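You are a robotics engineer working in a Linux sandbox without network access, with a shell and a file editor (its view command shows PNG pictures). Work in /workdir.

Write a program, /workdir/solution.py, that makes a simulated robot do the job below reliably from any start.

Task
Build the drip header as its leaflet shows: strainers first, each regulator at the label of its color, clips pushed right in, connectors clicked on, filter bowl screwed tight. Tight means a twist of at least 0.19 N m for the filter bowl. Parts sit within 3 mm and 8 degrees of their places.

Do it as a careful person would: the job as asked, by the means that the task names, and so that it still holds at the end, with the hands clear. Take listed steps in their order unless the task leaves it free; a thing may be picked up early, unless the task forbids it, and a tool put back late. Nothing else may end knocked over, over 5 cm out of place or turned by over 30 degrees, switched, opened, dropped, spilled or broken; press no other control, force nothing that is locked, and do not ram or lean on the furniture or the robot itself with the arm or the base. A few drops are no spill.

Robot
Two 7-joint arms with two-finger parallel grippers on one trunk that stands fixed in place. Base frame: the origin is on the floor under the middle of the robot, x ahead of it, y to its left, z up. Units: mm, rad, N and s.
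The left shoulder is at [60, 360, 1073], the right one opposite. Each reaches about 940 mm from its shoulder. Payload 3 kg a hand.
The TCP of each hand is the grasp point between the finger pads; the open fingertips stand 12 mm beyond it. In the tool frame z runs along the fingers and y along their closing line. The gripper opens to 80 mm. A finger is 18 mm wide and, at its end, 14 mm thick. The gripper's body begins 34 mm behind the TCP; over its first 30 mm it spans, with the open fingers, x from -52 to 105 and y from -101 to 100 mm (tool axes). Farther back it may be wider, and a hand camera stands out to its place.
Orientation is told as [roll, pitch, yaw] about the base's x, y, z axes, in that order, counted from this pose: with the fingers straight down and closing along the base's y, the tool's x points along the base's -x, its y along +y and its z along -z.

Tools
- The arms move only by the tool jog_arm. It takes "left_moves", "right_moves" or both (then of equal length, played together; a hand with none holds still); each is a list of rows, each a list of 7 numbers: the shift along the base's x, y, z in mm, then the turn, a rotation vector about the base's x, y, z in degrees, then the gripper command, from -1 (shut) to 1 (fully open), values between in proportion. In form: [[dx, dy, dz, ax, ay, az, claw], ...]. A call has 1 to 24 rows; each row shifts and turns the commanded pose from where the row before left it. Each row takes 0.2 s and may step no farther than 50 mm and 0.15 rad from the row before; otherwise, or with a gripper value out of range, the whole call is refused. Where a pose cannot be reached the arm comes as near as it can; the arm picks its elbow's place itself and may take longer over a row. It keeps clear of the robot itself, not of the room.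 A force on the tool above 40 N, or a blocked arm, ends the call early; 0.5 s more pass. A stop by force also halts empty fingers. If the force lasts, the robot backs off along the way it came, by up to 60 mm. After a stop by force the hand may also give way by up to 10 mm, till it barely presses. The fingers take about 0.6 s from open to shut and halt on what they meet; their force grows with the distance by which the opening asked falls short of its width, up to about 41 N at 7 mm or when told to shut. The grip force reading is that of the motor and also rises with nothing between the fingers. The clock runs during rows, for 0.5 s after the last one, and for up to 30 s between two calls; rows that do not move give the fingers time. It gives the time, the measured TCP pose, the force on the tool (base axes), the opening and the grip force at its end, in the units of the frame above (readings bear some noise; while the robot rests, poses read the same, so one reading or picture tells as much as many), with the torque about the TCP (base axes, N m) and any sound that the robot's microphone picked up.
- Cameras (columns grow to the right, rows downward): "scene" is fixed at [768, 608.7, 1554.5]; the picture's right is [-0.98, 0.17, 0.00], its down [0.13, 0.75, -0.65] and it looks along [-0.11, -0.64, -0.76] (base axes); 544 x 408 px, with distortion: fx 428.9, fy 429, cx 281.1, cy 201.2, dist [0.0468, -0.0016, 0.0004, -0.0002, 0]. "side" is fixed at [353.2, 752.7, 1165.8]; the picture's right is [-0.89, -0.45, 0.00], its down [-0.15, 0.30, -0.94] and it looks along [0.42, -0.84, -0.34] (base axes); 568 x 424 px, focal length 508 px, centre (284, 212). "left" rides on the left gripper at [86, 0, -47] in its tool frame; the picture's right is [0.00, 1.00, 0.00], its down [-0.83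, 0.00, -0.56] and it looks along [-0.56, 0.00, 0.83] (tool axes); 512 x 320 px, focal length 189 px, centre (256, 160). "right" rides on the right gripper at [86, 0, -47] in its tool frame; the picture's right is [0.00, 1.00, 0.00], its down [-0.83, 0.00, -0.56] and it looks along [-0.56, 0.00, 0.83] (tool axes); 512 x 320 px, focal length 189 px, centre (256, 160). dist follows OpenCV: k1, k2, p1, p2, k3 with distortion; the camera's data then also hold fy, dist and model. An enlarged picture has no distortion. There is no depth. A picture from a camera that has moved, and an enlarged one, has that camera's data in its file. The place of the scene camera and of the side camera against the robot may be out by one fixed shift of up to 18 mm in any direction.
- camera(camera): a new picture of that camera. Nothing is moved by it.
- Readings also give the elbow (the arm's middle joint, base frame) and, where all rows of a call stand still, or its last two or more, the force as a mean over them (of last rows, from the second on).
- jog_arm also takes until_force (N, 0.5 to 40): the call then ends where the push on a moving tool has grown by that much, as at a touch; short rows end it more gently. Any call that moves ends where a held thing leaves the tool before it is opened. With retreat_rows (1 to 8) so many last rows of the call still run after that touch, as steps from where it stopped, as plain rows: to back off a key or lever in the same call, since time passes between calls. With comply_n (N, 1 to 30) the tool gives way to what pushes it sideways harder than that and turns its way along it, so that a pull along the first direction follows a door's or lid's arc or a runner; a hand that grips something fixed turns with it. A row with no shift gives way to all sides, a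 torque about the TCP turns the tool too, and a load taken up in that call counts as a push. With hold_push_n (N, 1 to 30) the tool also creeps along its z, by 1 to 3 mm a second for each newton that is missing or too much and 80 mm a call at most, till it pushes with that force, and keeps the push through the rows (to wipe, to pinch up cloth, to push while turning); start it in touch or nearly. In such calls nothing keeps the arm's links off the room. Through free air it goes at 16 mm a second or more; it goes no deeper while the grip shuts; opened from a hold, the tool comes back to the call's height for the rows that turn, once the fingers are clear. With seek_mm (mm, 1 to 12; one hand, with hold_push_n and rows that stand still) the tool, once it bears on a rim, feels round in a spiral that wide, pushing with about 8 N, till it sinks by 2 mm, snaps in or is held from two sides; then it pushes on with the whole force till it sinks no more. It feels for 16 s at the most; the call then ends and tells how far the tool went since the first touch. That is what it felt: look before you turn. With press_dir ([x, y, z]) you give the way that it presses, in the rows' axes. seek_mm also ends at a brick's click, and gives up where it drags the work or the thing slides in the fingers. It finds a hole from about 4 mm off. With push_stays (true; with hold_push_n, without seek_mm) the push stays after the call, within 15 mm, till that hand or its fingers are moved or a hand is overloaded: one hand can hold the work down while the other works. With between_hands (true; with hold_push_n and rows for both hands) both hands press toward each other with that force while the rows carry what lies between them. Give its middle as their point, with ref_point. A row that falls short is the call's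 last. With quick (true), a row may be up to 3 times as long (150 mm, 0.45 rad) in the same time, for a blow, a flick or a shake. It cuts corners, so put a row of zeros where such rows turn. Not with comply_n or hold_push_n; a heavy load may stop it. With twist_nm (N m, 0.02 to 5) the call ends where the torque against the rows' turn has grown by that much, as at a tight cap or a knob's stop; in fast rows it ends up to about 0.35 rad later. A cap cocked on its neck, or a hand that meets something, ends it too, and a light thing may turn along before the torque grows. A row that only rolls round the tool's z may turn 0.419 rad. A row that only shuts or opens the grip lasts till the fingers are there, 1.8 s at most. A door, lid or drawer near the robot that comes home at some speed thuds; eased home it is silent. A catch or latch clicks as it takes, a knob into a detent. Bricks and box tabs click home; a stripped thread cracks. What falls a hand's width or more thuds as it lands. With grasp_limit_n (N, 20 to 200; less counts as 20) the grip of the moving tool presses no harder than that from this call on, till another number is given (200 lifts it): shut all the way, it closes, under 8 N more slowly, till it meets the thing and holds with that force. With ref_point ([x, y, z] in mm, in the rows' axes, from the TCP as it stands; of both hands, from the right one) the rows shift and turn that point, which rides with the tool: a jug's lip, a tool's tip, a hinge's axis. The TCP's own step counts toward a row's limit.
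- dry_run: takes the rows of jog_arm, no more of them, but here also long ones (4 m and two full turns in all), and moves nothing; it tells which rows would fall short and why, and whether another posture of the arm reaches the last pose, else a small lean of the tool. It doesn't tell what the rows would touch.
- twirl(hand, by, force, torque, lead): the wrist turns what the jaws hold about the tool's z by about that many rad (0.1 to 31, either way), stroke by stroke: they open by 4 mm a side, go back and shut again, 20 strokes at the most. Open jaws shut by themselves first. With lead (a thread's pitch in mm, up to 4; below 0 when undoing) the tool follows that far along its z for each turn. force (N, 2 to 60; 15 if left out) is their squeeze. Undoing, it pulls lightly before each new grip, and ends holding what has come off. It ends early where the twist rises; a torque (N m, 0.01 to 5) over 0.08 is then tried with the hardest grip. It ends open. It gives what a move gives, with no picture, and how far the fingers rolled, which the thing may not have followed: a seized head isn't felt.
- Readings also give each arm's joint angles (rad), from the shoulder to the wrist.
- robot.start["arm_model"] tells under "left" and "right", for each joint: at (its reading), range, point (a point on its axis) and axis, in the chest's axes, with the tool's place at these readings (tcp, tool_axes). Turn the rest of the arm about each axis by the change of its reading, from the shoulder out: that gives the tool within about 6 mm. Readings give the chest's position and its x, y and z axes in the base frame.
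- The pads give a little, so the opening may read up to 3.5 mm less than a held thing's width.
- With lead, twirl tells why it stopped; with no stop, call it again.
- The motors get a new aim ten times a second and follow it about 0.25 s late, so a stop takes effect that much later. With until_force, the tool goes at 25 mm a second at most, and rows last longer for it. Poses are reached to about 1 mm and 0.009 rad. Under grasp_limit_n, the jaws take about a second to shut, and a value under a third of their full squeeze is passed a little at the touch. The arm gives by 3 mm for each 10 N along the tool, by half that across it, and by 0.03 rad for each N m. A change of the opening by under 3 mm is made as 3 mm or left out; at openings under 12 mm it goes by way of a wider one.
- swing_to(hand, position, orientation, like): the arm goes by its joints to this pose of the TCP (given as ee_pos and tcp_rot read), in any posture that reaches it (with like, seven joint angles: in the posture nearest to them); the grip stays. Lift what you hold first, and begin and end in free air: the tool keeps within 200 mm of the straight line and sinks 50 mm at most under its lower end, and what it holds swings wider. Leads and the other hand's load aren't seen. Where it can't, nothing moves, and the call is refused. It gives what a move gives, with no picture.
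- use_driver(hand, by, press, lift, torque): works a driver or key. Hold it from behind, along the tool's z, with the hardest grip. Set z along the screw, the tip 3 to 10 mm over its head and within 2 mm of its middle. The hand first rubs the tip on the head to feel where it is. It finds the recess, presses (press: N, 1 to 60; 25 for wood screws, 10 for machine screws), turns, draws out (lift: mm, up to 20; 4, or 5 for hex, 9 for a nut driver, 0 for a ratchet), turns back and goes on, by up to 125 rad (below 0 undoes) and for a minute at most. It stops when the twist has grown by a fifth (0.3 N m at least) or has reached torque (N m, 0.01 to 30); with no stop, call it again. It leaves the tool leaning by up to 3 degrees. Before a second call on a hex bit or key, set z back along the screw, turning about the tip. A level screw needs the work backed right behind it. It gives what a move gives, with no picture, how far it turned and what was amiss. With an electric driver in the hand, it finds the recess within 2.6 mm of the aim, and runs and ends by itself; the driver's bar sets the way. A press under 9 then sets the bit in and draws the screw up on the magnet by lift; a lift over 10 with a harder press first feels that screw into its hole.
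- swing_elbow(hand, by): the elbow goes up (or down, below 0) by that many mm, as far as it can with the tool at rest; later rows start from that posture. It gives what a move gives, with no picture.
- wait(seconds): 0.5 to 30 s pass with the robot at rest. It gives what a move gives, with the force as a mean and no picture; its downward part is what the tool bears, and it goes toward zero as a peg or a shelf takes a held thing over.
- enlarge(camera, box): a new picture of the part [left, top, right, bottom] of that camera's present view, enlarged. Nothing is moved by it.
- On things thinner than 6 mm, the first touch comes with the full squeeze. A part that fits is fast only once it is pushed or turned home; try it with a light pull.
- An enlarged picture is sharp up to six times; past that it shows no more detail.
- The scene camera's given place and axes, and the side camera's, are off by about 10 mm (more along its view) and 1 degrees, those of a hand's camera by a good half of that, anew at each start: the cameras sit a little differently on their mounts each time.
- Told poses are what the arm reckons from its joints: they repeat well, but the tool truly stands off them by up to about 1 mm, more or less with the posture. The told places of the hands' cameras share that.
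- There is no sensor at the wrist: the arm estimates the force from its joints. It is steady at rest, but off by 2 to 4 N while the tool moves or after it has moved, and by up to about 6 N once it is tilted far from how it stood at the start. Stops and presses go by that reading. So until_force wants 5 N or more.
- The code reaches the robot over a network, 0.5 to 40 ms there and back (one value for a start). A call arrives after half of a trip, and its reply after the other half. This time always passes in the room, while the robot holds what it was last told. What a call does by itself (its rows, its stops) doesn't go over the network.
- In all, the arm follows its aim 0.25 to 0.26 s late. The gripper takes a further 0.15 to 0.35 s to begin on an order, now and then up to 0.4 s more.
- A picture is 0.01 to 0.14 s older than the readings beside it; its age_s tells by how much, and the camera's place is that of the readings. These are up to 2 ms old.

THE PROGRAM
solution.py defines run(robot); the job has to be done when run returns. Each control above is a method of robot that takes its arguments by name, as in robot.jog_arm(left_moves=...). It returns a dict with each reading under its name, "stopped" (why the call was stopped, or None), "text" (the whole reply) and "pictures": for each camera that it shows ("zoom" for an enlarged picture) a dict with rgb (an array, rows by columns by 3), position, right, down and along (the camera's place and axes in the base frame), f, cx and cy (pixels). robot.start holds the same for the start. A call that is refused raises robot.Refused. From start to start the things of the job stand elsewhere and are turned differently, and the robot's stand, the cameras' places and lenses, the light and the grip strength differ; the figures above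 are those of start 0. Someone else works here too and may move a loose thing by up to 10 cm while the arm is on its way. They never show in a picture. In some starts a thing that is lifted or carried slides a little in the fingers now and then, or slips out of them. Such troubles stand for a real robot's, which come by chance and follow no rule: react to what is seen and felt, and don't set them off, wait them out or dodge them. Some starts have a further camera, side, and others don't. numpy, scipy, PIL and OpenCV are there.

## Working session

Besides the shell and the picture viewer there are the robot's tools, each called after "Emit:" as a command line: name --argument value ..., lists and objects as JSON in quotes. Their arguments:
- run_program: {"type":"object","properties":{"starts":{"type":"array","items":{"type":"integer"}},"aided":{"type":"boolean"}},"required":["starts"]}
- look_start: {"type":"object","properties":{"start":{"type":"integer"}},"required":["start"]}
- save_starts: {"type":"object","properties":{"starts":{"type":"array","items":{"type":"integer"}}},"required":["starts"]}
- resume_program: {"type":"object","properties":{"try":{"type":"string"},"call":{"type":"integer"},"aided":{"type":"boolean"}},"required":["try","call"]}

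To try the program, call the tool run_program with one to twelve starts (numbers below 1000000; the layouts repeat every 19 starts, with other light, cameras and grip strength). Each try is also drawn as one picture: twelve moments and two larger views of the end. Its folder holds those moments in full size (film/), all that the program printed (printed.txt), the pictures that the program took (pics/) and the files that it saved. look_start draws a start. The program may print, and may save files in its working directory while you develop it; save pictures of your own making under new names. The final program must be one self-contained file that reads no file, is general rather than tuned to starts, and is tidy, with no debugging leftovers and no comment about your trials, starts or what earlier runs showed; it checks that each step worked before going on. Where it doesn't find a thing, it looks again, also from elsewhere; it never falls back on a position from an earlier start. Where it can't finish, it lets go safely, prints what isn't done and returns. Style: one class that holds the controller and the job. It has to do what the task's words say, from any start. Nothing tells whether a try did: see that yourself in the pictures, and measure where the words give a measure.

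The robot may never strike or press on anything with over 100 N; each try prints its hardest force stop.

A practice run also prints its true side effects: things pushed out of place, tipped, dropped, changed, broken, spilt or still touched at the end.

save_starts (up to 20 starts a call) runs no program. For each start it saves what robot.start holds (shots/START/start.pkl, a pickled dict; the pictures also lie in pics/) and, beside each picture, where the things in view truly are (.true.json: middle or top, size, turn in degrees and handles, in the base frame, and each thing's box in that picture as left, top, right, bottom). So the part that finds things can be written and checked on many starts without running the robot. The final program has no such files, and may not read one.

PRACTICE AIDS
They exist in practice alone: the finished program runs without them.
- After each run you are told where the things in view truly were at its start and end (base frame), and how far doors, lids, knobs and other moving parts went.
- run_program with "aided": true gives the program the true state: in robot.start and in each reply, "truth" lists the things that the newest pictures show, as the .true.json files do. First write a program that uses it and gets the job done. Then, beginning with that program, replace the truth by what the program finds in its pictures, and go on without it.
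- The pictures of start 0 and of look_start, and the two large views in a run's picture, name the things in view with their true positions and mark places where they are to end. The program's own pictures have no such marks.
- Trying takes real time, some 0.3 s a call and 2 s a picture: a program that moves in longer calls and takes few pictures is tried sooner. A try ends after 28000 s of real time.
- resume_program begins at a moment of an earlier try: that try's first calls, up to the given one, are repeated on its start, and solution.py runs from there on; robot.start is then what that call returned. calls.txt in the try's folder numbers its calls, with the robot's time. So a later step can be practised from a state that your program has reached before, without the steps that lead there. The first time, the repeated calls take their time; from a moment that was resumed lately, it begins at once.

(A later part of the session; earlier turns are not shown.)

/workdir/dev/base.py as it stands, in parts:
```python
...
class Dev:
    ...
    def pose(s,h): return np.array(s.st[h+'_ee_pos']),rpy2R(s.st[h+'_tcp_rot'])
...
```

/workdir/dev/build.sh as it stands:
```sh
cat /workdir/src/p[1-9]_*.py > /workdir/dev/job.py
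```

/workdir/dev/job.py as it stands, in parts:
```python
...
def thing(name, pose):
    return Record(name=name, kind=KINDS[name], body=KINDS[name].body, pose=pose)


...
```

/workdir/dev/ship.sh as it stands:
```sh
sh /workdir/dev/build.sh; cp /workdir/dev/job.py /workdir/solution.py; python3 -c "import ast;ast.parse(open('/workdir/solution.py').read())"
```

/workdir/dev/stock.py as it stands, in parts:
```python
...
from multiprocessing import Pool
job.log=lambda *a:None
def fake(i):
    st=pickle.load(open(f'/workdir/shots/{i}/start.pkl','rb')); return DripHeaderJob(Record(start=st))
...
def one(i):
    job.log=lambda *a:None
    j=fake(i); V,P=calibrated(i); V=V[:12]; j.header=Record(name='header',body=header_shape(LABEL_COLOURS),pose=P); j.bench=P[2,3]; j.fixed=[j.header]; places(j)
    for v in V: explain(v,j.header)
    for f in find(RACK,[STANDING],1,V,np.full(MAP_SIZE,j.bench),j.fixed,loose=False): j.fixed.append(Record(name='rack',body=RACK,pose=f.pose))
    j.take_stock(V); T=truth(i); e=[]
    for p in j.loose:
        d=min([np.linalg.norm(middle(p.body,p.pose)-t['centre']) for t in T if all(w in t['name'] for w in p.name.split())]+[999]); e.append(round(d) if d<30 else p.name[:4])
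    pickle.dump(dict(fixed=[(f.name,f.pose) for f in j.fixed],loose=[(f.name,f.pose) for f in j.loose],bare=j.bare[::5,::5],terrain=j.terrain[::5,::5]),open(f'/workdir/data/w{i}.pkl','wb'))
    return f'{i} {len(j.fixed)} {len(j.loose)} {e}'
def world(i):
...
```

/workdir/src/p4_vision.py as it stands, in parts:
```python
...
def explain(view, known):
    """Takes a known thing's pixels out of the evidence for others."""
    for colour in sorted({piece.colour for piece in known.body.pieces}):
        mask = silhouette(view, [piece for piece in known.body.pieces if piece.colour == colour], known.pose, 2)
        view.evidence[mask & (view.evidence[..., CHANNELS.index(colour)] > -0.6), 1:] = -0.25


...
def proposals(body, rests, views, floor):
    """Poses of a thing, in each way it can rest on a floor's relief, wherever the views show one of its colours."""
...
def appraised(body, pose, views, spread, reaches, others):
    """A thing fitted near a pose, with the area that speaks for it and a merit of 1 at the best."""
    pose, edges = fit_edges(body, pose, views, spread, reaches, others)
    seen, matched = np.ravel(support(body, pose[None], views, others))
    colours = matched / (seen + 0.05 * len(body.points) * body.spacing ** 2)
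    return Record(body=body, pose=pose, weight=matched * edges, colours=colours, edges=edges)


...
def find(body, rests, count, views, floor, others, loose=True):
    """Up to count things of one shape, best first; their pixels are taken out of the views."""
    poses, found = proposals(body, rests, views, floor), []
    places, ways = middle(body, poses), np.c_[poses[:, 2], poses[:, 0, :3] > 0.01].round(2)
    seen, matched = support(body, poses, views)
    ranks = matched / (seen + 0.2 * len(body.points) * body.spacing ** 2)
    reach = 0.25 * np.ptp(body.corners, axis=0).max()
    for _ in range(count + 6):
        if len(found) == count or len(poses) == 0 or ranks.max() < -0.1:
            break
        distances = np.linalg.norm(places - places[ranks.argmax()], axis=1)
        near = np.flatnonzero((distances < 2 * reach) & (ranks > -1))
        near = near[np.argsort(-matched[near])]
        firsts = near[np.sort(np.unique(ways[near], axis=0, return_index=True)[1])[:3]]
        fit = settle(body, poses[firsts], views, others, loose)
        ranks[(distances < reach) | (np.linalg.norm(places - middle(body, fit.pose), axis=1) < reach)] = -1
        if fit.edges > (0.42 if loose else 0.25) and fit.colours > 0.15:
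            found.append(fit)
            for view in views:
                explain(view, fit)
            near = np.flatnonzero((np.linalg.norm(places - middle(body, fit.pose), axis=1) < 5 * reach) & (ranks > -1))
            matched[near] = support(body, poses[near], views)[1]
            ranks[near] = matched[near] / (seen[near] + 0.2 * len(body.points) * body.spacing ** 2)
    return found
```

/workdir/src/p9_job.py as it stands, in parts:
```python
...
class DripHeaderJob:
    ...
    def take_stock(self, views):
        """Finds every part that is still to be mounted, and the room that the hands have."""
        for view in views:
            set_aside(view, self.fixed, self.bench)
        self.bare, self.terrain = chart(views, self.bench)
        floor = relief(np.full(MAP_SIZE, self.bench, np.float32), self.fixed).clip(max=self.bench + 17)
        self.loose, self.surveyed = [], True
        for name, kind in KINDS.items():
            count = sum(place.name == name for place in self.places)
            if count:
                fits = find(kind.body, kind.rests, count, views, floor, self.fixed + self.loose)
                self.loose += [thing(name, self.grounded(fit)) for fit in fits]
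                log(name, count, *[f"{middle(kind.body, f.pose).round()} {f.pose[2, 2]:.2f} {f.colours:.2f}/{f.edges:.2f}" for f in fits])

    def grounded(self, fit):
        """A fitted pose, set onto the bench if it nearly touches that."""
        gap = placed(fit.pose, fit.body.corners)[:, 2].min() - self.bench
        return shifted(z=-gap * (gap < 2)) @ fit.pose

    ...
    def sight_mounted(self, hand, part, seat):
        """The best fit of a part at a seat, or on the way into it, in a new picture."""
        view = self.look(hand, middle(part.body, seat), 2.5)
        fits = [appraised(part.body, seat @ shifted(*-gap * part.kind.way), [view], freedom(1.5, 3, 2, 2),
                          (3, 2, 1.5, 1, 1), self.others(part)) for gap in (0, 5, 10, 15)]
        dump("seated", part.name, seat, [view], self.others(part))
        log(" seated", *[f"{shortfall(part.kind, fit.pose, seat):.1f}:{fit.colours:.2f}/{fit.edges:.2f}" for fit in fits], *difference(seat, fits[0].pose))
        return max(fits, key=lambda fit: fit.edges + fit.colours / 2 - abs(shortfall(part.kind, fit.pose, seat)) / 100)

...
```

View /tmp/a.png

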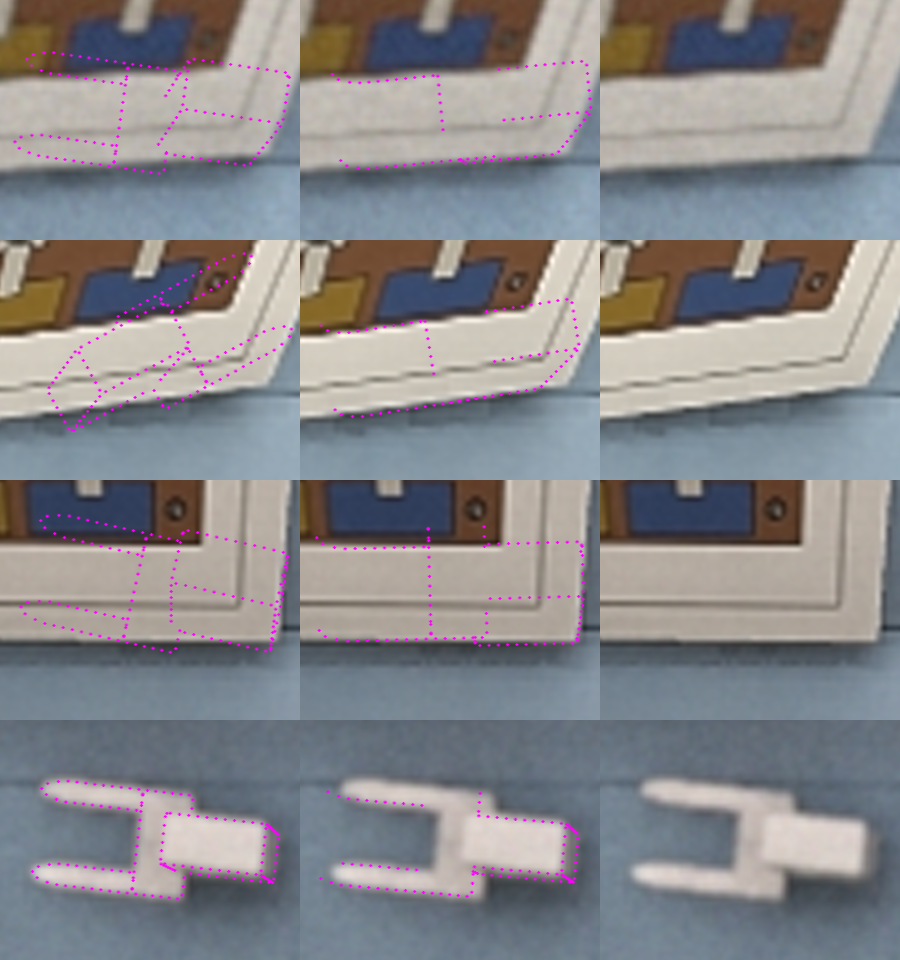

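```bash
cd /workdir && python3 - <<'EOF'
import re
p='src/p4_vision.py'; s=open(p).read()
s=s.replace('''    """A thing fitted near a pose, with the area that speaks for it and a merit of 1 at the best."""''','''    """A thing fitted near a pose, with the shares of its colours and edges that the views bear out."""''')
s=s.replace('''    return Record(body=body, pose=pose, weight=matched * edges, colours=colours, edges=edges)''','''    return Record(body=body, pose=pose, weight=matched * edges, colours=colours, edges=edges,
                  merit=edges + colours / 2)''')
s=s.replace('''    """Up to count things of one shape, best first; their pixels are taken out of the views."""
    poses, found = proposals(body, rests, views, floor), []
''','''    """Up to count things of one shape, best first; the search goes on while any of them is doubtful."""
    views = [Record(**{**vars(view), "evidence": view.evidence.copy()}) for view in views]
    poses, found = proposals(body, rests, views, floor), []
''')
s=s.replace('''        if len(found) == count or len(poses) == 0 or ranks.max() < -0.1:''','''        if sum(fit.edges > 0.62 for fit in found) == count or len(poses) == 0 or ranks.max() < -0.1:''')
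s=s.replace('''            ranks[near] = matched[near] / (seen[near] + 0.2 * len(body.points) * body.spacing ** 2)
    return found''','''            ranks[near] = matched[near] / (seen[near] + 0.2 * len(body.points) * body.spacing ** 2)
    return sorted(found, key=lambda fit: -fit.merit)[:count]''')
open(p,'w').write(s)
p='src/p9_job.py'; s=open(p).read()
s=s.replace('''                self.loose += [thing(name, self.grounded(fit)) for fit in fits]
''','''                self.loose += [thing(name, self.grounded(fit)) for fit in fits]
                for view, fit in product(views, fits):
                    explain(view, fit)
''')
s=s.replace("key=lambda fit: fit.edges + fit.colours / 2 - abs(","key=lambda fit: fit.merit - abs(")
open(p,'w').write(s)
p='dev/stock.py'; s=open(p).read()
s=s.replace("    job.log=lambda *a:None\n    j=fake(i)","    L=[]; job.log=lambda *a:L.append(a)\n    j=fake(i)")
s=s.replace("return f'{i} {len(j.fixed)} {len(j.loose)} {e}'","return f'{i} {len(j.fixed)} {len(j.loose)} {e} rack {j.fixed[-1].pose[:2,3].round()} '+' '.join(l[0][:5]+w for l in L for w in l[2:] if float(w.split('/')[-1])<0.64)")
open(p,'w').write(s)
EOF
time dev/py dev/stock.py
```

```text
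0 2 18 [0, 0, 1, 0, 1, 'conn', 1, 1, 0, 'bowl', 1, 0, 1, 0, 1, 0, 1, 1] rack [ 756. -347.] conne[ 720. -541.  753.] 0.00 0.74/0.58 conne[ 706. -256.  753.] 0.00 0.67/0.55 conne[ 634. -338.  754.] 0.00 0.70/0.52
1 2 18 [0, 0, 0, 1, 0, 1, 'conn', 1, 0, 'bowl', 1, 0, 0, 1, 1, 1, 0, 0] rack [ 804. -299.] conne[ 703. -218.  763.] 1.00 0.60/0.63 conne[ 648. -239.  754.] 0.00 0.64/0.54 conne[ 702. -299.  753.] 0.00 0.67/0.52 conne[ 646. -170.  754.] 0.00 0.62/0.54 bowl[915. 274. 766.] 0.00 0.70/0.55
2 2 18 [1, 0, 1, 0, 1, 1, 'conn', 1, 1, 'bowl', 0, 1, 0, 1, 1, 1, 1, 1] rack [ 755. -200.] conne[ 603. -170.  753.] 0.00 0.62/0.59 conne[ 660. -237.  753.] 0.00 0.66/0.55 conne[ 605. -353.  753.] 0.00 0.64/0.56 conne[646. -92. 753.] 0.00 0.65/0.55 strai[645. 553. 771.] 1.00 0.66/0.60 strai[662. 254. 771.] 1.00 0.67/0.57 strai[670. 430. 770.] 1.00 0.64/0.58 strai[574. 259. 771.] 1.00 0.56/0.57
3 2 18 [1, 1, 1, 1, 'conn', 1, 2, 1, 1, 'bowl', 1, 1, 1, 1, 1, 1, 1, 1] rack [ 754. -399.] conne[ 647. -343.  754.] 0.00 0.72/0.59 conne[ 680. -251.  753.] 0.00 0.67/0.57 conne[ 581. -369.  753.] 0.00 0.60/0.52
4 2 18 [0, 0, 0, 0, 1, 0, 1, 'conn', 0, 'bowl', 0, 1, 0, 0, 1, 0, 0, 1] rack [ 755. -400.] conne[ 602. -436.  752.] 0.00 0.64/0.56 conne[ 625. -291.  753.] 0.00 0.62/0.52 conne[ 588. -217.  753.] 0.00 0.68/0.47 conne[ 649. -400.  754.] 0.00 0.49/0.52 bowl[811. 199. 766.] 0.00 0.61/0.54
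5 2 18 [1, 0, 0, 0, 1, 'conn', 1, 1, 2, 'bowl', 0, 1, 1, 1, 1, 1, 1, 1] rack [ 755. -298.] strai[618. 148. 770.] 1.00 0.74/0.61
6 2 18 [1, 1, 0, 1, 1, 1, 1, 'conn', 1, 'bowl', 1, 1, 1, 1, 1, 1, 1, 0] rack [ 755. -350.] red r[ 735. -262.  767.] 0.38 0.80/0.60 conne[ 584. -248.  753.] 0.00 0.69/0.55 conne[ 641. -383.  754.] 0.00 0.51/0.56 conne[ 680. -285.  753.] 0.00 0.61/0.50 conne[ 669. -527.  753.] 0.00 0.50/0.49
7 2 18 [1, 0, 2, 2, 1, 1, 1, 'conn', 1, 'bowl', 1, 0, 0, 1, 1, 1, 1, 1] rack [ 756. -349.] yello[ 865. -250.  754.] 0.00 0.71/0.59 conne[ 640. -290.  753.] 0.00 0.59/0.59 conne[ 671. -156.  754.] 0.00 0.57/0.55 conne[ 650. -362.  753.] 0.00 0.55/0.54
8 2 18 [1, 1, 1, 1, 1, 'conn', 1, 1, 0, 'bowl', 1, 1, 1, 0, 1, 0, 1, 0] rack [ 804. -251.] conne[ 725. -321.  753.] 0.00 0.74/0.61 conne[ 684. -163.  753.] 0.00 0.68/0.61 conne[ 656. -300.  753.] 0.00 0.59/0.62 bowl[875. 342. 767.] 0.00 0.54/0.61
9 2 18 [1, 2, 1, 2, 'conn', 1, 1, 1, 3, 'bowl', 2, 2, 2, 2, 2, 2, 2, 2] rack [ 755. -301.] conne[ 650. -437.  751.] 0.00 0.70/0.61 conne[ 631. -245.  751.] 0.00 0.62/0.59 conne[ 657. -353.  752.] 0.00 0.65/0.58 conne[681. -98. 751.] 0.00 0.51/0.53 clip[663.  72. 746.] 1.00 0.69/0.63 strai[686. 289. 768.] 1.00 0.75/0.53
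10 2 18 [1, 2, 1, 1, 'conn', 1, 1, 1, 1, 'bowl', 1, 1, 1, 1, 1, 0, 0, 0] rack [ 754. -300.] conne[ 619. -169.  753.] 0.00 0.62/0.60
11 2 18 [1, 1, 1, 1, 1, 1, 0, 'conn', 0, 'bowl', 1, 1, 1, 1, 1, 1, 1, 0] rack [ 804. -299.] conne[ 604. -136.  753.] 0.00 0.54/0.63 conne[ 677. -316.  752.] 0.00 0.52/0.63
12 2 18 [1, 1, 2, 1, 0, 'conn', 1, 0, 1, 'bowl', 1, 1, 1, 1, 1, 1, 0, 1] rack [ 804. -149.] green[ 872. -180.  777.] 1.00 0.64/0.62 red r[ 773. -117.  780.] 1.00 0.63/0.63 yello[772. -71. 754.] 0.00 0.83/0.60 conne[722. -55. 752.] 0.00 0.68/0.58 conne[ 659. -243.  753.] 0.00 0.70/0.56 conne[ 673. -133.  753.] 0.00 0.61/0.56 conne[647.  66. 753.] 0.00 0.69/0.44 clip[719.  43. 749.] 1.00 0.77/0.58 strai[630. 278. 769.] 1.00 0.66/0.61 strai[828. 471. 769.] 1.00 0.67/0.60
13 2 18 [3, 2, 2, 2, 1, 1, 1, 'conn', 1, 'bowl', 1, 1, 1, 1, 1, 1, 0, 1] rack [ 754. -351.] conne[ 714. -521.  755.] 0.00 0.71/0.59 strai[632. 155. 770.] 1.00 0.68/0.63 strai[579. 133. 770.] 1.00 0.69/0.60
14 2 18 [2, 2, 2, 1, 1, 1, 0, 'conn', 1, 'bowl', 1, 1, 1, 1, 1, 1, 1, 1] rack [ 854. -299.] blue [ 839. -422.  777.] 1.00 0.73/0.63 conne[ 715. -325.  753.] 0.00 0.72/0.60 conne[ 706. -223.  753.] 0.00 0.71/0.57 conne[ 779. -190.  753.] 0.00 0.64/0.61 conne[ 785. -331.  753.] 0.00 0.75/0.50 bowl[867. 299. 765.] 0.00 0.47/0.58 clip[758. 193. 749.] 1.00 0.83/0.59 strai[749. 128. 769.] 1.00 0.75/0.59 strai[767. 314. 769.] 1.00 0.72/0.50 strai[713. 248. 769.] 1.00 0.73/0.47 strai[690. 402. 769.] 1.00 0.63/0.52
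15 2 18 [2, 1, 2, 1, 1, 1, 0, 'conn', 1, 'bowl', 2, 1, 2, 1, 1, 1, 1, 1] rack [ 805. -199.] conne[734. -43. 752.] 0.00 0.76/0.58 conne[ 657. -105.  753.] 0.00 0.70/0.61 conne[ 755. -335.  752.] 0.00 0.66/0.55
16 2 18 [1, 2, 0, 1, 1, 2, 1, 'conn', 1, 'bowl', 1, 0, 1, 1, 1, 1, 1, 1] rack [ 755. -299.] bowl[846. 273. 768.] 0.00 0.40/0.51
17 2 18 [1, 1, 1, 1, 0, 0, 'conn', 1, 0, 'bowl', 1, 1, 1, 1, 1, 1, 1, 1] rack [ 755. -200.] conne[ 586. -277.  752.] 0.00 0.73/0.57
18 2 18 [3, 2, 2, 2, 2, 2, 'conn', 1, 1, 'bowl', 1, 0, 1, 2, 1, 1, 1, 0] rack [ 754. -398.] conne[ 593. -364.  754.] 0.00 0.63/0.61 conne[ 568. -516.  753.] 0.00 0.60/0.61 conne[ 665. -304.  754.] 0.00 0.51/0.61 bowl[901. 158. 765.] 0.00 0.49/0.62 strai[644. 286. 769.] 1.00 0.59/0.55 strai[684. 172. 770.] 1.00 0.60/0.54 strai[618. 128. 771.] 1.00 0.63/0.52 strai[667. 114. 770.] 1.00 0.59/0.43
real	5m32.079s
user	10m19.806s
sys	0m6.652s
```

```bash
cd /workdir && python3 - <<'EOF'
p='src/p4_vision.py'; s=open(p).read()
s=s.replace("sum(fit.edges > 0.62 for fit in found)","sum(fit.merit > 0.88 for fit in found)")
s=s.replace("fit.edges > (0.42 if loose else 0.25)","fit.edges > (0.35 if loose else 0.25)")
open(p,'w').write(s)
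EOF
sh dev/ship.sh
```

```text
(no output)
```

Emit:
run_program --starts '[20,24,33,53,28,31]'

```text
start 20: the program ran to its end; ended at 1233 s after 614 calls; force stops 0; side effects: none; picture: runs/022_start20/film.png
truly, at the start (base frame, mm): mesh strainer middle [624.0, 98.0, 769.0], turned 1.0 degrees; green flow regulator middle [694.0, -417.0, 777.0], turned 55.0 degrees; locking clip middle [686.0, 130.0, 749.0], turned 125.0 degrees; mesh strainer middle [704.0, 239.0, 769.0], turned -93.0 degrees; red flow regulator middle [773.0, -268.0, 781.0], turned -90.0 degrees; locking clip middle [692.0, 14.0, 749.0], turned 155.0 degrees; mesh strainer middle [722.0, 291.0, 769.0], turned 138.0 degrees; yellow flow regulator middle [903.0, -243.0, 777.0], turned 121.0 degrees; locking clip middle [686.0, -95.0, 749.0], turned -75.0 degrees; mesh strainer middle [677.0, 372.0, 769.0], turned 46.0 degrees; blue flow regulator middle [773.0, -332.0, 781.0], turned -90.0 degrees; locking clip middle [749.0, -120.0, 749.0], turned 9.0 degrees; filter screen middle [651.0, 231.0, 770.0], turned -72.0 degrees; hose connector middle [646.0, -170.0, 753.0], turned -40.0 degrees; hose connector middle [649.0, -239.0, 753.0], turned 160.0 degrees; hose connector middle [703.0, -218.0, 762.0], turned -90.0 degrees
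truly, at the end (base frame, mm): mesh strainer middle [825.0, -20.0, 813.0], turned -175.0 degrees; green flow regulator middle [825.0, 45.0, 840.0], turned -127.0 degrees; locking clip middle [813.0, 45.0, 825.0], turned -92.0 degrees; mesh strainer middle [825.0, -150.0, 813.0], turned -111.0 degrees; red flow regulator middle [825.0, -20.0, 840.0], turned -62.0 degrees; locking clip middle [812.0, -19.0, 825.0], turned -90.0 degrees; mesh strainer middle [825.0, -85.0, 813.0], turned -23.0 degrees; yellow flow regulator middle [824.0, -85.0, 840.0], turned 154.0 degrees; locking clip middle [812.0, -150.0, 825.0], turned -90.0 degrees; mesh strainer middle [825.0, 45.0, 813.0], turned -151.0 degrees; blue flow regulator middle [825.0, -150.0, 840.0], turned 165.0 degrees; locking clip middle [813.0, -85.0, 825.0], turned -90.0 degrees; filter screen middle [826.0, 135.0, 838.0], turned 117.0 degrees; hose connector middle [825.0, 45.0, 881.0], turned 99.0 degrees; hose connector middle [824.0, -85.0, 881.0], turned 109.0 degrees; hose connector middle [825.0, -20.0, 881.0], turned 94.0 degrees
The drip header is built.

start 24: the program ran to its end; ended at 1366 s after 678 calls; force stops 0; side effects: none; picture: runs/022_start24/film.png
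truly, at the start (base frame, mm): mesh strainer middle [618.0, 148.0, 769.0], turned -48.0 degrees; green flow regulator middle [877.0, -350.0, 777.0], turned 45.0 degrees; locking clip middle [683.0, 108.0, 749.0], turned 50.0 degrees; mesh strainer middle [630.0, 190.0, 769.0], turned 167.0 degrees; red flow regulator middle [723.0, -268.0, 781.0], turned -90.0 degrees; locking clip middle [655.0, 43.0, 749.0], turned 75.0 degrees; mesh strainer middle [739.0, 317.0, 769.0], turned 166.0 degrees; yellow flow regulator middle [787.0, -268.0, 781.0], turned -90.0 degrees; locking clip middle [608.0, -42.0, 749.0], turned 140.0 degrees; mesh strainer middle [715.0, 265.0, 769.0], turned 94.0 degrees; blue flow regulator middle [723.0, -332.0, 781.0], turned -90.0 degrees; locking clip middle [571.0, -169.0, 749.0], turned 165.0 degrees; filter screen middle [730.0, 416.0, 770.0], turned 21.0 degrees; hose connector middle [641.0, -120.0, 753.0], turned 127.0 degrees; hose connector middle [636.0, -220.0, 753.0], turned 0.0 degrees; hose connector middle [585.0, -284.0, 753.0], turned -141.0 degrees
truly, at the end (base frame, mm): mesh strainer middle [775.0, 45.0, 813.0], turned 137.0 degrees; green flow regulator middle [774.0, 45.0, 840.0], turned 48.0 degrees; locking clip middle [763.0, -151.0, 825.0], turned -89.0 degrees; mesh strainer middle [775.0, -20.0, 813.0], turned -26.0 degrees; red flow regulator middle [774.0, -20.0, 840.0], turned 26.0 degrees; locking clip middle [763.0, 46.0, 825.0], turned -91.0 degrees; mesh strainer middle [775.0, -149.0, 813.0], turned 116.0 degrees; yellow flow regulator middle [774.0, -86.0, 840.0], turned -147.0 degrees; locking clip middle [762.0, -86.0, 825.0], turned -89.0 degrees; mesh strainer middle [775.0, -86.0, 813.0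], turned -135.0 degrees; blue flow regulator middle [776.0, -150.0, 840.0], turned 130.0 degrees; locking clip middle [762.0, -20.0, 825.0], turned -90.0 degrees; filter screen middle [776.0, 135.0, 838.0], turned -136.0 degrees; hose connector middle [776.0, -150.0, 881.0], turned -161.0 degrees; hose connector middle [774.0, 45.0, 881.0], turned 100.0 degrees; hose connector middle [774.0, -86.0, 881.0], turned 81.0 degrees
Setback: the clip is not where it was
The drip header is built.

start 33: the program ran to its end; ended at 1171 s after 504 calls; force stops 0; side effects: none; picture: runs/022_start33/film.png
truly, at the start (base frame, mm): mesh strainer middle [748.0, 128.0, 769.0], turned -1.0 degrees; green flow regulator middle [887.0, -332.0, 781.0], turned -90.0 degrees; locking clip middle [757.0, 194.0, 749.0], turned -11.0 degrees; mesh strainer middle [712.0, 249.0, 769.0], turned 168.0 degrees; red flow regulator middle [823.0, -268.0, 781.0], turned -90.0 degrees; locking clip middle [706.0, 26.0, 749.0], turned 74.0 degrees; mesh strainer middle [766.0, 314.0, 769.0], turned -111.0 degrees; yellow flow regulator middle [935.0, -230.0, 754.0], turned 180.0 degrees; locking clip middle [756.0, -33.0, 749.0], turned -84.0 degrees; mesh strainer middle [689.0, 403.0, 769.0], turned -69.0 degrees; blue flow regulator middle [839.0, -423.0, 777.0], turned 179.0 degrees; locking clip middle [682.0, -149.0, 749.0], turned -158.0 degrees; filter screen middle [677.0, 126.0, 770.0], turned -84.0 degrees; hose connector middle [779.0, -190.0, 753.0], turned -176.0 degrees; hose connector middle [705.0, -223.0, 753.0], turned -81.0 degrees; hose connector middle [716.0, -325.0, 753.0], turned 160.0 degrees
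truly, at the end (base frame, mm): mesh strainer middle [875.0, -20.0, 813.0], turned -8.0 degrees; green flow regulator middle [875.0, 44.0, 840.0], turned -102.0 degrees; locking clip middle [757.0, 194.0, 749.0], turned -11.0 degrees; mesh strainer middle [875.0, -85.0, 813.0], turned 141.0 degrees; red flow regulator middle [875.0, -19.0, 840.0], turned -77.0 degrees; locking clip middle [706.0, 26.0, 749.0], turned 74.0 degrees; mesh strainer middle [875.0, -150.0, 813.0], turned -26.0 degrees; yellow flow regulator middle [935.0, -230.0, 754.0], turned 180.0 degrees; locking clip middle [756.0, -33.0, 749.0], turned -84.0 degrees; mesh strainer middle [875.0, 45.0, 813.0], turned 88.0 degrees; blue flow regulator middle [875.0, -150.0, 840.0], turned -167.0 degrees; locking clip middle [682.0, -149.0, 749.0], turned -158.0 degrees; filter screen middle [677.0, 126.0, 770.0], turned -84.0 degrees; hose connector middle [779.0, -190.0, 753.0], turned -176.0 degrees; hose connector middle [705.0, -223.0, 753.0], turned -81.0 degrees; hose connector middle [716.0, -325.0, 753.0], turned 160.0 degrees
Setback: the header was not found
Setback: no yellow regulator was found that can be taken to its place
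Setback: no yellow regulator was found that can be taken to its place
Setback: no yellow regulator was found that can be taken to its place
Setback: no yellow regulator was found that can be taken to its place
Setback: no yellow regulator was found that can be taken to its place
Setback: no yellow regulator was found that can be taken to its place
Setback: no yellow regulator was found that can be taken to its place
Setback: no yellow regulator was found that can be taken to its place
Setback: no yellow regulator was found that can be taken to its place
Not done, as the work does not get on. Still to mount: yellow regulator, clip, clip, clip, clip, connector, connector, connector, connector, screen, bowl. The bowl is not screwed tight.

start 53: the program ran to its end; ended at 1334 s after 677 calls; force stops 1, the hardest at 40 N; side effects: none; picture: runs/022_start53/film.png
truly, at the start (base frame, mm): mesh strainer middle [723.0, 210.0, 769.0], turned 14.0 degrees; green flow regulator middle [935.0, -224.0, 777.0], turned -35.0 degrees; locking clip middle [623.0, 234.0, 749.0], turned 10.0 degrees; mesh strainer middle [746.0, 340.0, 769.0], turned -27.0 degrees; red flow regulator middle [758.0, -113.0, 777.0], turned 36.0 degrees; locking clip middle [659.0, 157.0, 749.0], turned -78.0 degrees; mesh strainer middle [666.0, 373.0, 769.0], turned -60.0 degrees; yellow flow regulator middle [940.0, -172.0, 777.0], turned 175.0 degrees; locking clip middle [700.0, 89.0, 749.0], turned 133.0 degrees; mesh strainer middle [638.0, 528.0, 769.0], turned 104.0 degrees; blue flow regulator middle [754.0, -301.0, 761.0], turned 5.0 degrees; locking clip middle [710.0, 0.0, 749.0], turned -93.0 degrees; filter screen middle [679.0, 214.0, 770.0],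 turned 179.0 degrees; hose connector middle [733.0, -44.0, 753.0], turned -116.0 degrees; hose connector middle [657.0, -106.0, 753.0], turned 47.0 degrees; hose connector middle [638.0, -203.0, 753.0], turned -152.0 degrees
truly, at the end (base frame, mm): mesh strainer middle [825.0, -50.0, 813.0], turned -30.0 degrees; green flow regulator middle [825.0, 146.0, 840.0], turned -43.0 degrees; locking clip middle [813.0, 80.0, 825.0], turned -90.0 degrees; mesh strainer middle [826.0, 80.0, 813.0], turned 84.0 degrees; red flow regulator middle [825.0, 81.0, 840.0], turned 63.0 degrees; locking clip middle [813.0, 15.0, 825.0], turned -90.0 degrees; mesh strainer middle [825.0, 16.0, 813.0], turned 102.0 degrees; yellow flow regulator middle [825.0, 14.0, 840.0], turned -171.0 degrees; locking clip middle [813.0, -50.0, 825.0], turned -90.0 degrees; mesh strainer middle [825.0, 145.0, 813.0], turned -101.0 degrees; blue flow regulator middle [825.0, -50.0, 840.0], turned 125.0 degrees; locking clip middle [812.0, 145.0, 825.0], turned -89.0 degrees; filter screen middle [825.0, 236.0, 838.0], turned -8.0 degrees; hose connector middle [825.0, -50.0, 881.0], turned 111.0 degrees; hose connector middle [825.0, 145.0, 881.0], turned -173.0 degrees; hose connector middle [825.0, 15.0, 881.0], turned 122.0 degrees
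Setback: the right arm was stopped: stopped in row 5 (right hand): the held thing left the tool; the commanded pose is now the measured one
The drip header is built.

start 28: the program ran to its end; ended at 1124 s after 575 calls; force stops 0; side effects: none; picture: runs/022_start28/film.png
truly, at the start (base frame, mm): mesh strainer middle [602.0, 183.0, 769.0], turned -132.0 degrees; green flow regulator middle [838.0, -361.0, 777.0], turned -139.0 degrees; locking clip middle [663.0, 72.0, 749.0], turned 48.0 degrees; mesh strainer middle [606.0, 238.0, 769.0], turned -101.0 degrees; red flow regulator middle [723.0, -268.0, 781.0], turned -90.0 degrees; locking clip middle [573.0, 30.0, 749.0], turned -132.0 degrees; mesh strainer middle [684.0, 288.0, 769.0], turned -173.0 degrees; yellow flow regulator middle [757.0, -224.0, 777.0], turned 177.0 degrees; locking clip middle [595.0, -37.0, 749.0], turned -70.0 degrees; mesh strainer middle [581.0, 362.0, 769.0], turned 95.0 degrees; blue flow regulator middle [723.0, -332.0, 781.0], turned -90.0 degrees; locking clip middle [579.0, -174.0, 749.0], turned 44.0 degrees; filter screen middle [889.0, 360.0, 770.0], turned 53.0 degrees; hose connector middle [681.0, -97.0, 753.0], turned -36.0 degrees; hose connector middle [631.0, -244.0, 753.0], turned -177.0 degrees; hose connector middle [657.0, -353.0, 753.0], turned 80.0 degrees
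truly, at the end (base frame, mm): mesh strainer middle [775.0, -85.0, 813.0], turned 35.0 degrees; green flow regulator middle [774.0, 45.0, 840.0], turned -139.0 degrees; locking clip middle [763.0, -151.0, 825.0], turned -89.0 degrees; mesh strainer middle [775.0, -20.0, 813.0], turned 60.0 degrees; red flow regulator middle [775.0, -20.0, 840.0], turned 94.0 degrees; locking clip middle [762.0, -85.0, 825.0], turned -90.0 degrees; mesh strainer middle [775.0, -150.0, 813.0], turned -14.0 degrees; yellow flow regulator middle [775.0, -85.0, 840.0], turned 82.0 degrees; locking clip middle [762.0, -19.0, 825.0], turned -91.0 degrees; mesh strainer middle [775.0, 45.0, 813.0], turned -107.0 degrees; blue flow regulator middle [775.0, -151.0, 840.0], turned 145.0 degrees; locking clip middle [762.0, 45.0, 825.0], turned -90.0 degrees; filter screen middle [775.0, 135.0, 838.0], turned 33.0 degrees; hose connector middle [775.0, -151.0, 881.0], turned 46.0 degrees; hose connector middle [775.0, -85.0, 881.0], turned -152.0 degrees; hose connector middle [775.0, 45.0, 881.0], turned 90.0 degrees
The drip header is built.

start 31: the program ran to its end; ended at 1277 s after 656 calls; force stops 0; side effects: none; picture: runs/022_start31/film.png
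truly, at the start (base frame, mm): mesh strainer middle [630.0, 278.0, 769.0], turned -111.0 degrees; green flow regulator middle [872.0, -181.0, 777.0], turned -103.0 degrees; locking clip middle [673.0, 250.0, 749.0], turned 175.0 degrees; mesh strainer middle [735.0, 280.0, 769.0], turned -89.0 degrees; red flow regulator middle [773.0, -118.0, 781.0], turned -90.0 degrees; locking clip middle [700.0, 167.0, 749.0], turned -99.0 degrees; mesh strainer middle [827.0, 470.0, 769.0], turned -77.0 degrees; yellow flow regulator middle [773.0, -72.0, 754.0], turned -108.0 degrees; locking clip middle [706.0, 115.0, 749.0], turned 89.0 degrees; mesh strainer middle [634.0, 411.0, 769.0], turned 50.0 degrees; blue flow regulator middle [799.0, -322.0, 777.0], turned 150.0 degrees; locking clip middle [719.0, 43.0, 749.0], turned 6.0 degrees; filter screen middle [716.0, 345.0, 770.0], turned -178.0 degrees; hose connector middle [647.0, 66.0, 753.0], turned -78.0 degrees; hose connector middle [722.0, -55.0, 753.0], turned 173.0 degrees; hose connector middle [673.0, -134.0, 753.0], turned 90.0 degrees
truly, at the end (base frame, mm): mesh strainer middle [825.0, 130.0, 813.0], turned 67.0 degrees; green flow regulator middle [825.0, 195.0, 840.0], turned -50.0 degrees; locking clip middle [813.0, 0.0, 825.0], turned -90.0 degrees; mesh strainer middle [825.0, 65.0, 813.0], turned 156.0 degrees; red flow regulator middle [825.0, 130.0, 840.0], turned -71.0 degrees; locking clip middle [812.0, 195.0, 825.0], turned -90.0 degrees; mesh strainer middle [825.0, 195.0, 813.0], turned -12.0 degrees; yellow flow regulator middle [825.0, 64.0, 840.0], turned 13.0 degrees; locking clip middle [812.0, 64.0, 825.0], turned -90.0 degrees; mesh strainer middle [826.0, 0.0, 813.0],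 turned -153.0 degrees; blue flow regulator middle [826.0, 0.0, 840.0], turned 170.0 degrees; locking clip middle [813.0, 131.0, 825.0], turned -90.0 degrees; filter screen middle [824.0, 284.0, 838.0], turned -31.0 degrees; hose connector middle [825.0, 65.0, 881.0], turned 110.0 degrees; hose connector middle [826.0, 0.0, 881.0], turned 172.0 degrees; hose connector middle [825.0, 130.0, 881.0], turned 120.0 degrees
The drip header is built.
```

```bash
cd /workdir && grep -v "^ \(hover\|grip\|held\|base\|eased\|pushed\|seated\|turn\)" runs/022_start33/log.txt | cut -c1-230 | head -60; echo; grep -n -B14 -A32 "SETBACK" runs/022_start53/log.txt | cut -c1-230; grep -n "  stop" runs/022*/log.txt | cut -c1-250
```

```text
header left 7 [875.09  44.92 740.34] 0.84
header right 7 [872.39  45.96 745.36] 0.48
SETBACK 98.9 the header was not found
header left 8 [874.98  45.22 740.21] 0.85
header right 9 [874.75  45.14 739.25] 0.79
('green', 'red', 'yellow', 'blue')
green regulator 1 [ 887. -332.  780.] 1.00 0.66/0.68
red regulator 1 [ 823. -268.  780.] 1.00 0.66/0.70
yellow regulator 1 [ 935. -229.  753.] 0.00 0.65/0.63
blue regulator 1 [ 839. -423.  776.] 1.00 0.74/0.72
connector 4 [ 779. -191.  752.] 0.00 0.70/0.58 [ 706. -223.  753.] 0.00 0.65/0.54 [ 716. -326.  752.] 0.00 0.64/0.54 [ 785. -333.  751.] 0.00 0.76/0.46
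screen 1 [676. 126. 770.] 1.00 0.56/0.75
bowl 1 [864. 305. 767.] 0.00 0.67/0.51
clip 4 [756. -33. 748.] 1.00 0.84/0.82 [ 682. -149.  748.] 1.00 0.85/0.79 [757. 194. 749.] 1.00 0.82/0.78 [705.  26. 748.] 1.00 0.80/0.78
strainer 4 [766. 314. 770.] 1.00 0.71/0.65 [748. 128. 770.] 1.00 0.65/0.64 [712. 249. 770.] 1.00 0.63/0.61 [689. 404. 770.] 1.00 0.61/0.61
ERRAND 199.3 insert strainer right 0.12 -65.0 6.8 [748.1  128.17 794.73] [ 0.51  0.27 -0.82] [ 0.54  0.2  -0.82]
ERRAND 277.3 insert strainer right 2.87 -130.0 6.8 [711.9  249.41 794.73] [ 0.52  0.48 -0.71] [ 0.66  0.24 -0.71]
ERRAND 316.0 insert strainer left 0.02 0.0 6.8 [688.71 403.64 794.73] [-0.57 -0.03 -0.82] [ 0.54 -0.2  -0.82]
ERRAND 359.0 set_down strainer left 2.09 [750.    90.   739.73] 6.8 [766.11 314.32 794.73] [-0.32 -0.48 -0.82] [ 0.54 -0.2  -0.82]
ERRAND 398.2 insert strainer right 0.02 -195.0 6.8 [750.19  90.7  794.9 ] [ 0.5   0.29 -0.82] [ 0.56  0.1  -0.82]
ERRAND 439.2 insert green regulator right 3.88 0.0 26 [ 884.55 -334.28  789.36] [ 0.53  0.47 -0.71] [ 0.61  0.35 -0.71]
ERRAND 474.0 insert red regulator right 0.02 -65.0 26 [ 819.64 -268.18  789.12] [ 0.57  0.07 -0.82] [ 0.54  0.2  -0.82]
ERRAND 514.4 insert blue regulator right 0.02 -195.0 26 [ 835.77 -422.32  785.73] [ 0.57 -0.05 -0.82] [ 0.56  0.1  -0.82]
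SETBACK 548.4 no yellow regulator was found that can be taken to its place
yellow regulator 1 [ 935. -229.  754.] 0.00 0.66/0.65
connector 4 [ 779. -191.  752.] 0.00 0.71/0.51 [ 706. -223.  753.] 0.00 0.67/0.51 [ 716. -326.  752.] 0.00 0.64/0.49 [ 785. -333.  752.] 0.00 0.75/0.43
screen 1 [676. 126. 771.] 1.00 0.54/0.72
bowl 1 [866. 299. 766.] 0.00 0.64/0.69
clip 4 [756. -32. 749.] 1.00 0.84/0.73 [757. 194. 749.] 1.00 0.82/0.70 [ 682. -149.  749.] 1.00 0.83/0.69 [706.  26. 749.] 1.00 0.78/0.71
SETBACK 608.5 no yellow regulator was found that can be taken to its place
yellow regulator 1 [ 936. -229.  752.] 0.00 0.76/0.56
connector 4 [ 706. -223.  752.] 0.00 0.69/0.56 [ 716. -326.  752.] 0.00 0.68/0.56 [ 780. -190.  752.] 0.00 0.66/0.52 [ 786. -332.  751.] 0.00 0.78/0.40
screen 1 [676. 126. 770.] 1.00 0.63/0.76
bowl 1 [866. 300. 766.] 0.00 0.64/0.74
clip 4 [756. -32. 749.] 1.00 0.81/0.82 [ 682. -149.  749.] 1.00 0.81/0.82 [705.  26. 749.] 1.00 0.80/0.83 [757. 194. 749.] 1.00 0.75/0.78
SETBACK 684.6 no yellow regulator was found that can be taken to its place
yellow regulator 1 [ 935. -229.  753.] 0.00 0.75/0.63
connector 4 [ 716. -326.  752.] 0.00 0.69/0.60 [ 785. -333.  752.] -0.01 0.76/0.55 [ 779. -191.  752.] 0.00 0.66/0.57 [ 706. -223.  752.] 0.00 0.69/0.54
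screen 1 [676. 126. 770.] 1.00 0.52/0.81
bowl 1 [866. 300. 765.] 0.00 0.52/0.73
clip 4 [756. -33. 749.] 1.00 0.83/0.81 [756. 194. 749.] 1.00 0.83/0.79 [705.  26. 749.] 1.00 0.70/0.83 [ 682. -149.  749.] 1.00 0.78/0.74
SETBACK 759.4 no yellow regulator was found that can be taken to its place
yellow regulator 1 [ 935. -229.  754.] 0.00 0.68/0.62
connector 4 [ 779. -191.  753.] 0.00 0.70/0.56 [ 706. -223.  753.] 0.00 0.68/0.54 [ 785. -333.  752.] 0.01 0.75/0.50 [ 716. -326.  751.] 0.00 0.64/0.53
screen 1 [676. 126. 770.] 1.00 0.55/0.76
bowl 1 [866. 300. 765.] 0.00 0.65/0.69
clip 4 [756. -32. 749.] 1.00 0.82/0.80 [757. 194. 749.] 1.00 0.84/0.76 [ 682. -149.  749.] 1.00 0.85/0.75 [705.  26. 749.] 1.00 0.79/0.77
SETBACK 834.7 no yellow regulator was found that can be taken to its place
yellow regulator 1 [ 935. -229.  753.] 0.00 0.77/0.59
connector 4 [ 716. -326.  752.] 0.00 0.67/0.57 [ 706. -223.  752.] 0.00 0.69/0.53 [ 779. -191.  752.] 0.00 0.65/0.54 [ 785. -334.  752.] 0.00 0.75/0.49
screen 1 [676. 126. 770.] 1.00 0.63/0.81
bowl 1 [866. 300. 765.] 0.00 0.63/0.69
clip 4 [756. -33. 749.] 1.00 0.80/0.82 [705.  25. 749.] 1.00 0.77/0.83 [ 682. -149.  749.] 1.00 0.79/0.79 [757. 194. 749.] 1.00 0.74/0.78
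SETBACK 914.0 no yellow regulator was found that can be taken to its place
yellow regulator 1 [ 935. -229.  753.] 0.00 0.78/0.60
connector 4 [ 716. -326.  752.] 0.00 0.67/0.56 [ 706. -223.  752.] 0.00 0.68/0.55 [ 779. -190.  752.] 0.00 0.64/0.56 [ 786. -333.  752.] 0.00 0.76/0.48
screen 1 [676. 126. 770.] 1.00 0.52/0.80
bowl 1 [866. 300. 766.] 0.00 0.52/0.73
clip 4 [757. 194. 749.] 1.00 0.82/0.81 [ 682. -149.  749.] 1.00 0.78/0.79 [756. -32. 749.] 1.00 0.81/0.76 [705.  26. 749.] 1.00 0.70/0.80
SETBACK 990.7 no yellow regulator was found that can be taken to its place

158- hover [-0.54  0.82 -2.89] [ 0.   -0.   -0.03] 0.73 0.94
159- grip 26.2 39.8
160- grip 26.2 40.0
161- held [-0.44 -0.12  0.66] [-0.03  0.13  0.05] 0.92
162- base [-0.  0.  0.] 0.0
163- base [0.   0.05 0.24] 0.86
164- eased 10.97 [ 4.1 -0.8 -0.6]
165- pushed -0.28 [ 2.6 -0.7  2.2] ['heard: snap']
166- seated 1.0:0.60/0.96 7.0:0.42/0.76 8.3:0.37/0.74 14.1:0.10/0.73 [-0.39  0.93  0.95] [ 0.   -0.01  0.  ]
167-ERRAND 781.9 insert connector right 3.84 0.0 26.9 [ 653.7  -103.09  757.07] [-0.42  0.39 -0.82] [ 0.81  0.14 -0.57]
168- hover [ 0.28 -0.08 -1.76] [0. 0. 0.] 0.67 0.91
169- hover [ 0.41 -0.24 -2.87] [-0. -0.  0.] 0.75 0.92
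170- grip 26.2 40.0
171-  stop 800.7 stopped in row 5 (right hand): the held thing left the tool; the commanded pose is now the measured one
172:SETBACK 800.7 the right arm was stopped: stopped in row 5 (right hand): the held thing left the tool; the commanded pose is now the measured one
173- seated 1.3:-0.75/0.62 6.3:-0.72/0.53 9.2:-0.66/0.50 13.8:-0.72/0.54 [-0.28 -0.75  1.26] [-0.01 -0.06  0.  ]
174-connector 2 [734. -44. 752.] 0.00 0.64/0.40 [708. -51. 753.] 0.00 0.49/0.44
175-screen 1 [680. 214. 771.] 1.00 0.61/0.82
176-bowl 1 [912. 363. 765.] 0.00 0.43/0.47
177-ERRAND 870.7 set_down connector right 10.26 [639.   169.05 753.57] 44 [704.8  -55.07 758.07] [-0. -0. -1.] [-0. -0. -1.]
178- hover [-0.2   0.03 -0.29] [-0.   -0.01  0.01] 0.71 0.95
179- hover [ 0.   -0.04 -0.37] [-0.   -0.01  0.01] 0.75 0.94
180- grip 43.2 40.1
181- grip 43.2 39.8
182- held [0.01 0.57 0.21] [-0.41  0.18  0.5 ] 0.94
183-ERRAND 909.3 insert connector left 0.59 0.0 26.9 [647.25 154.68 757.27] [-0.35  0.61 -0.71] [ 0.66 -0.24 -0.71]
184- hover [ 2.62  0.94 -1.35] [-0.05 -0.03  0.01] 0.66 0.82
185- hover [ 2.33  0.74 -1.82] [-0.03 -0.02  0.01] 0.72 0.87
186- grip 25.8 40.0
187- grip 25.8 40.3
188- held [-0.49 -0.12  0.91] [ 0.07 -0.72 -0.07] 0.9
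189- base [-0.  0.  0.] 0.0
190- base [ 0.17 -0.32  0.9 ] 0.82
191- eased 10.78 [-1.1 -0.2  1.9]
192- pushed -0.85 [-1.5 -0.5  1.6] ['heard: snap']
193- seated 0.5:0.57/0.96 6.4:0.34/0.82 10.0:0.17/0.69 15.4:0.00/0.63 [-0.26 -0.49  0.51] [ 0.    0.01 -0.  ]
194-ERRAND 950.4 drag connector right -1.64 [673.4  -12.4  753.57] 0 [745.15 -47.35 782.53] [ 0.4   0.14 -0.91] [ 0.4   0.14 -0.91]
195- hover [-0.48 -0.88 -0.11] [-0.   -0.   -0.04] 0.68 0.94
196- hover [-0.37 -0.85 -0.3 ] [-0.   -0.   -0.04] 0.75 0.94
197-  stop 974.1 stopped in row 24 (right hand): the force on the tool passed its limit at 40 N (the readings are from after the stop); the commanded pose is now the m
198-connector 1 [662.  -5. 753.] 0.00 0.71/0.51
199-screen 1 [680. 214. 770.] 1.00 0.62/0.74
200-bowl 1 [912. 363. 765.] 0.00 0.45/0.42
201-ERRAND 1032.0 insert connector right 0.9 -195.0 26.9 [666.43  -7.71 757.07] [ 0.63 -0.33 -0.71] [ 0.66  0.24 -0.71]
202- hover [-0.5   0.07 -1.91] [0.   0.   0.01] 0.69 0.91
203- hover [-0.81  0.01 -2.57] [0.   0.01 0.01] 0.75 0.92
204- grip 26.2 40.3
runs/022_start53/log.txt:171:  stop 800.7 stopped in row 5 (right hand): the held thing left the tool; the commanded pose is now the measured one
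runs/022_start53/log.txt:197:  stop 974.1 stopped in row 24 (right hand): the force on the tool passed its limit at 40 N (the readings are from after the stop); the commanded pose is now the m
```

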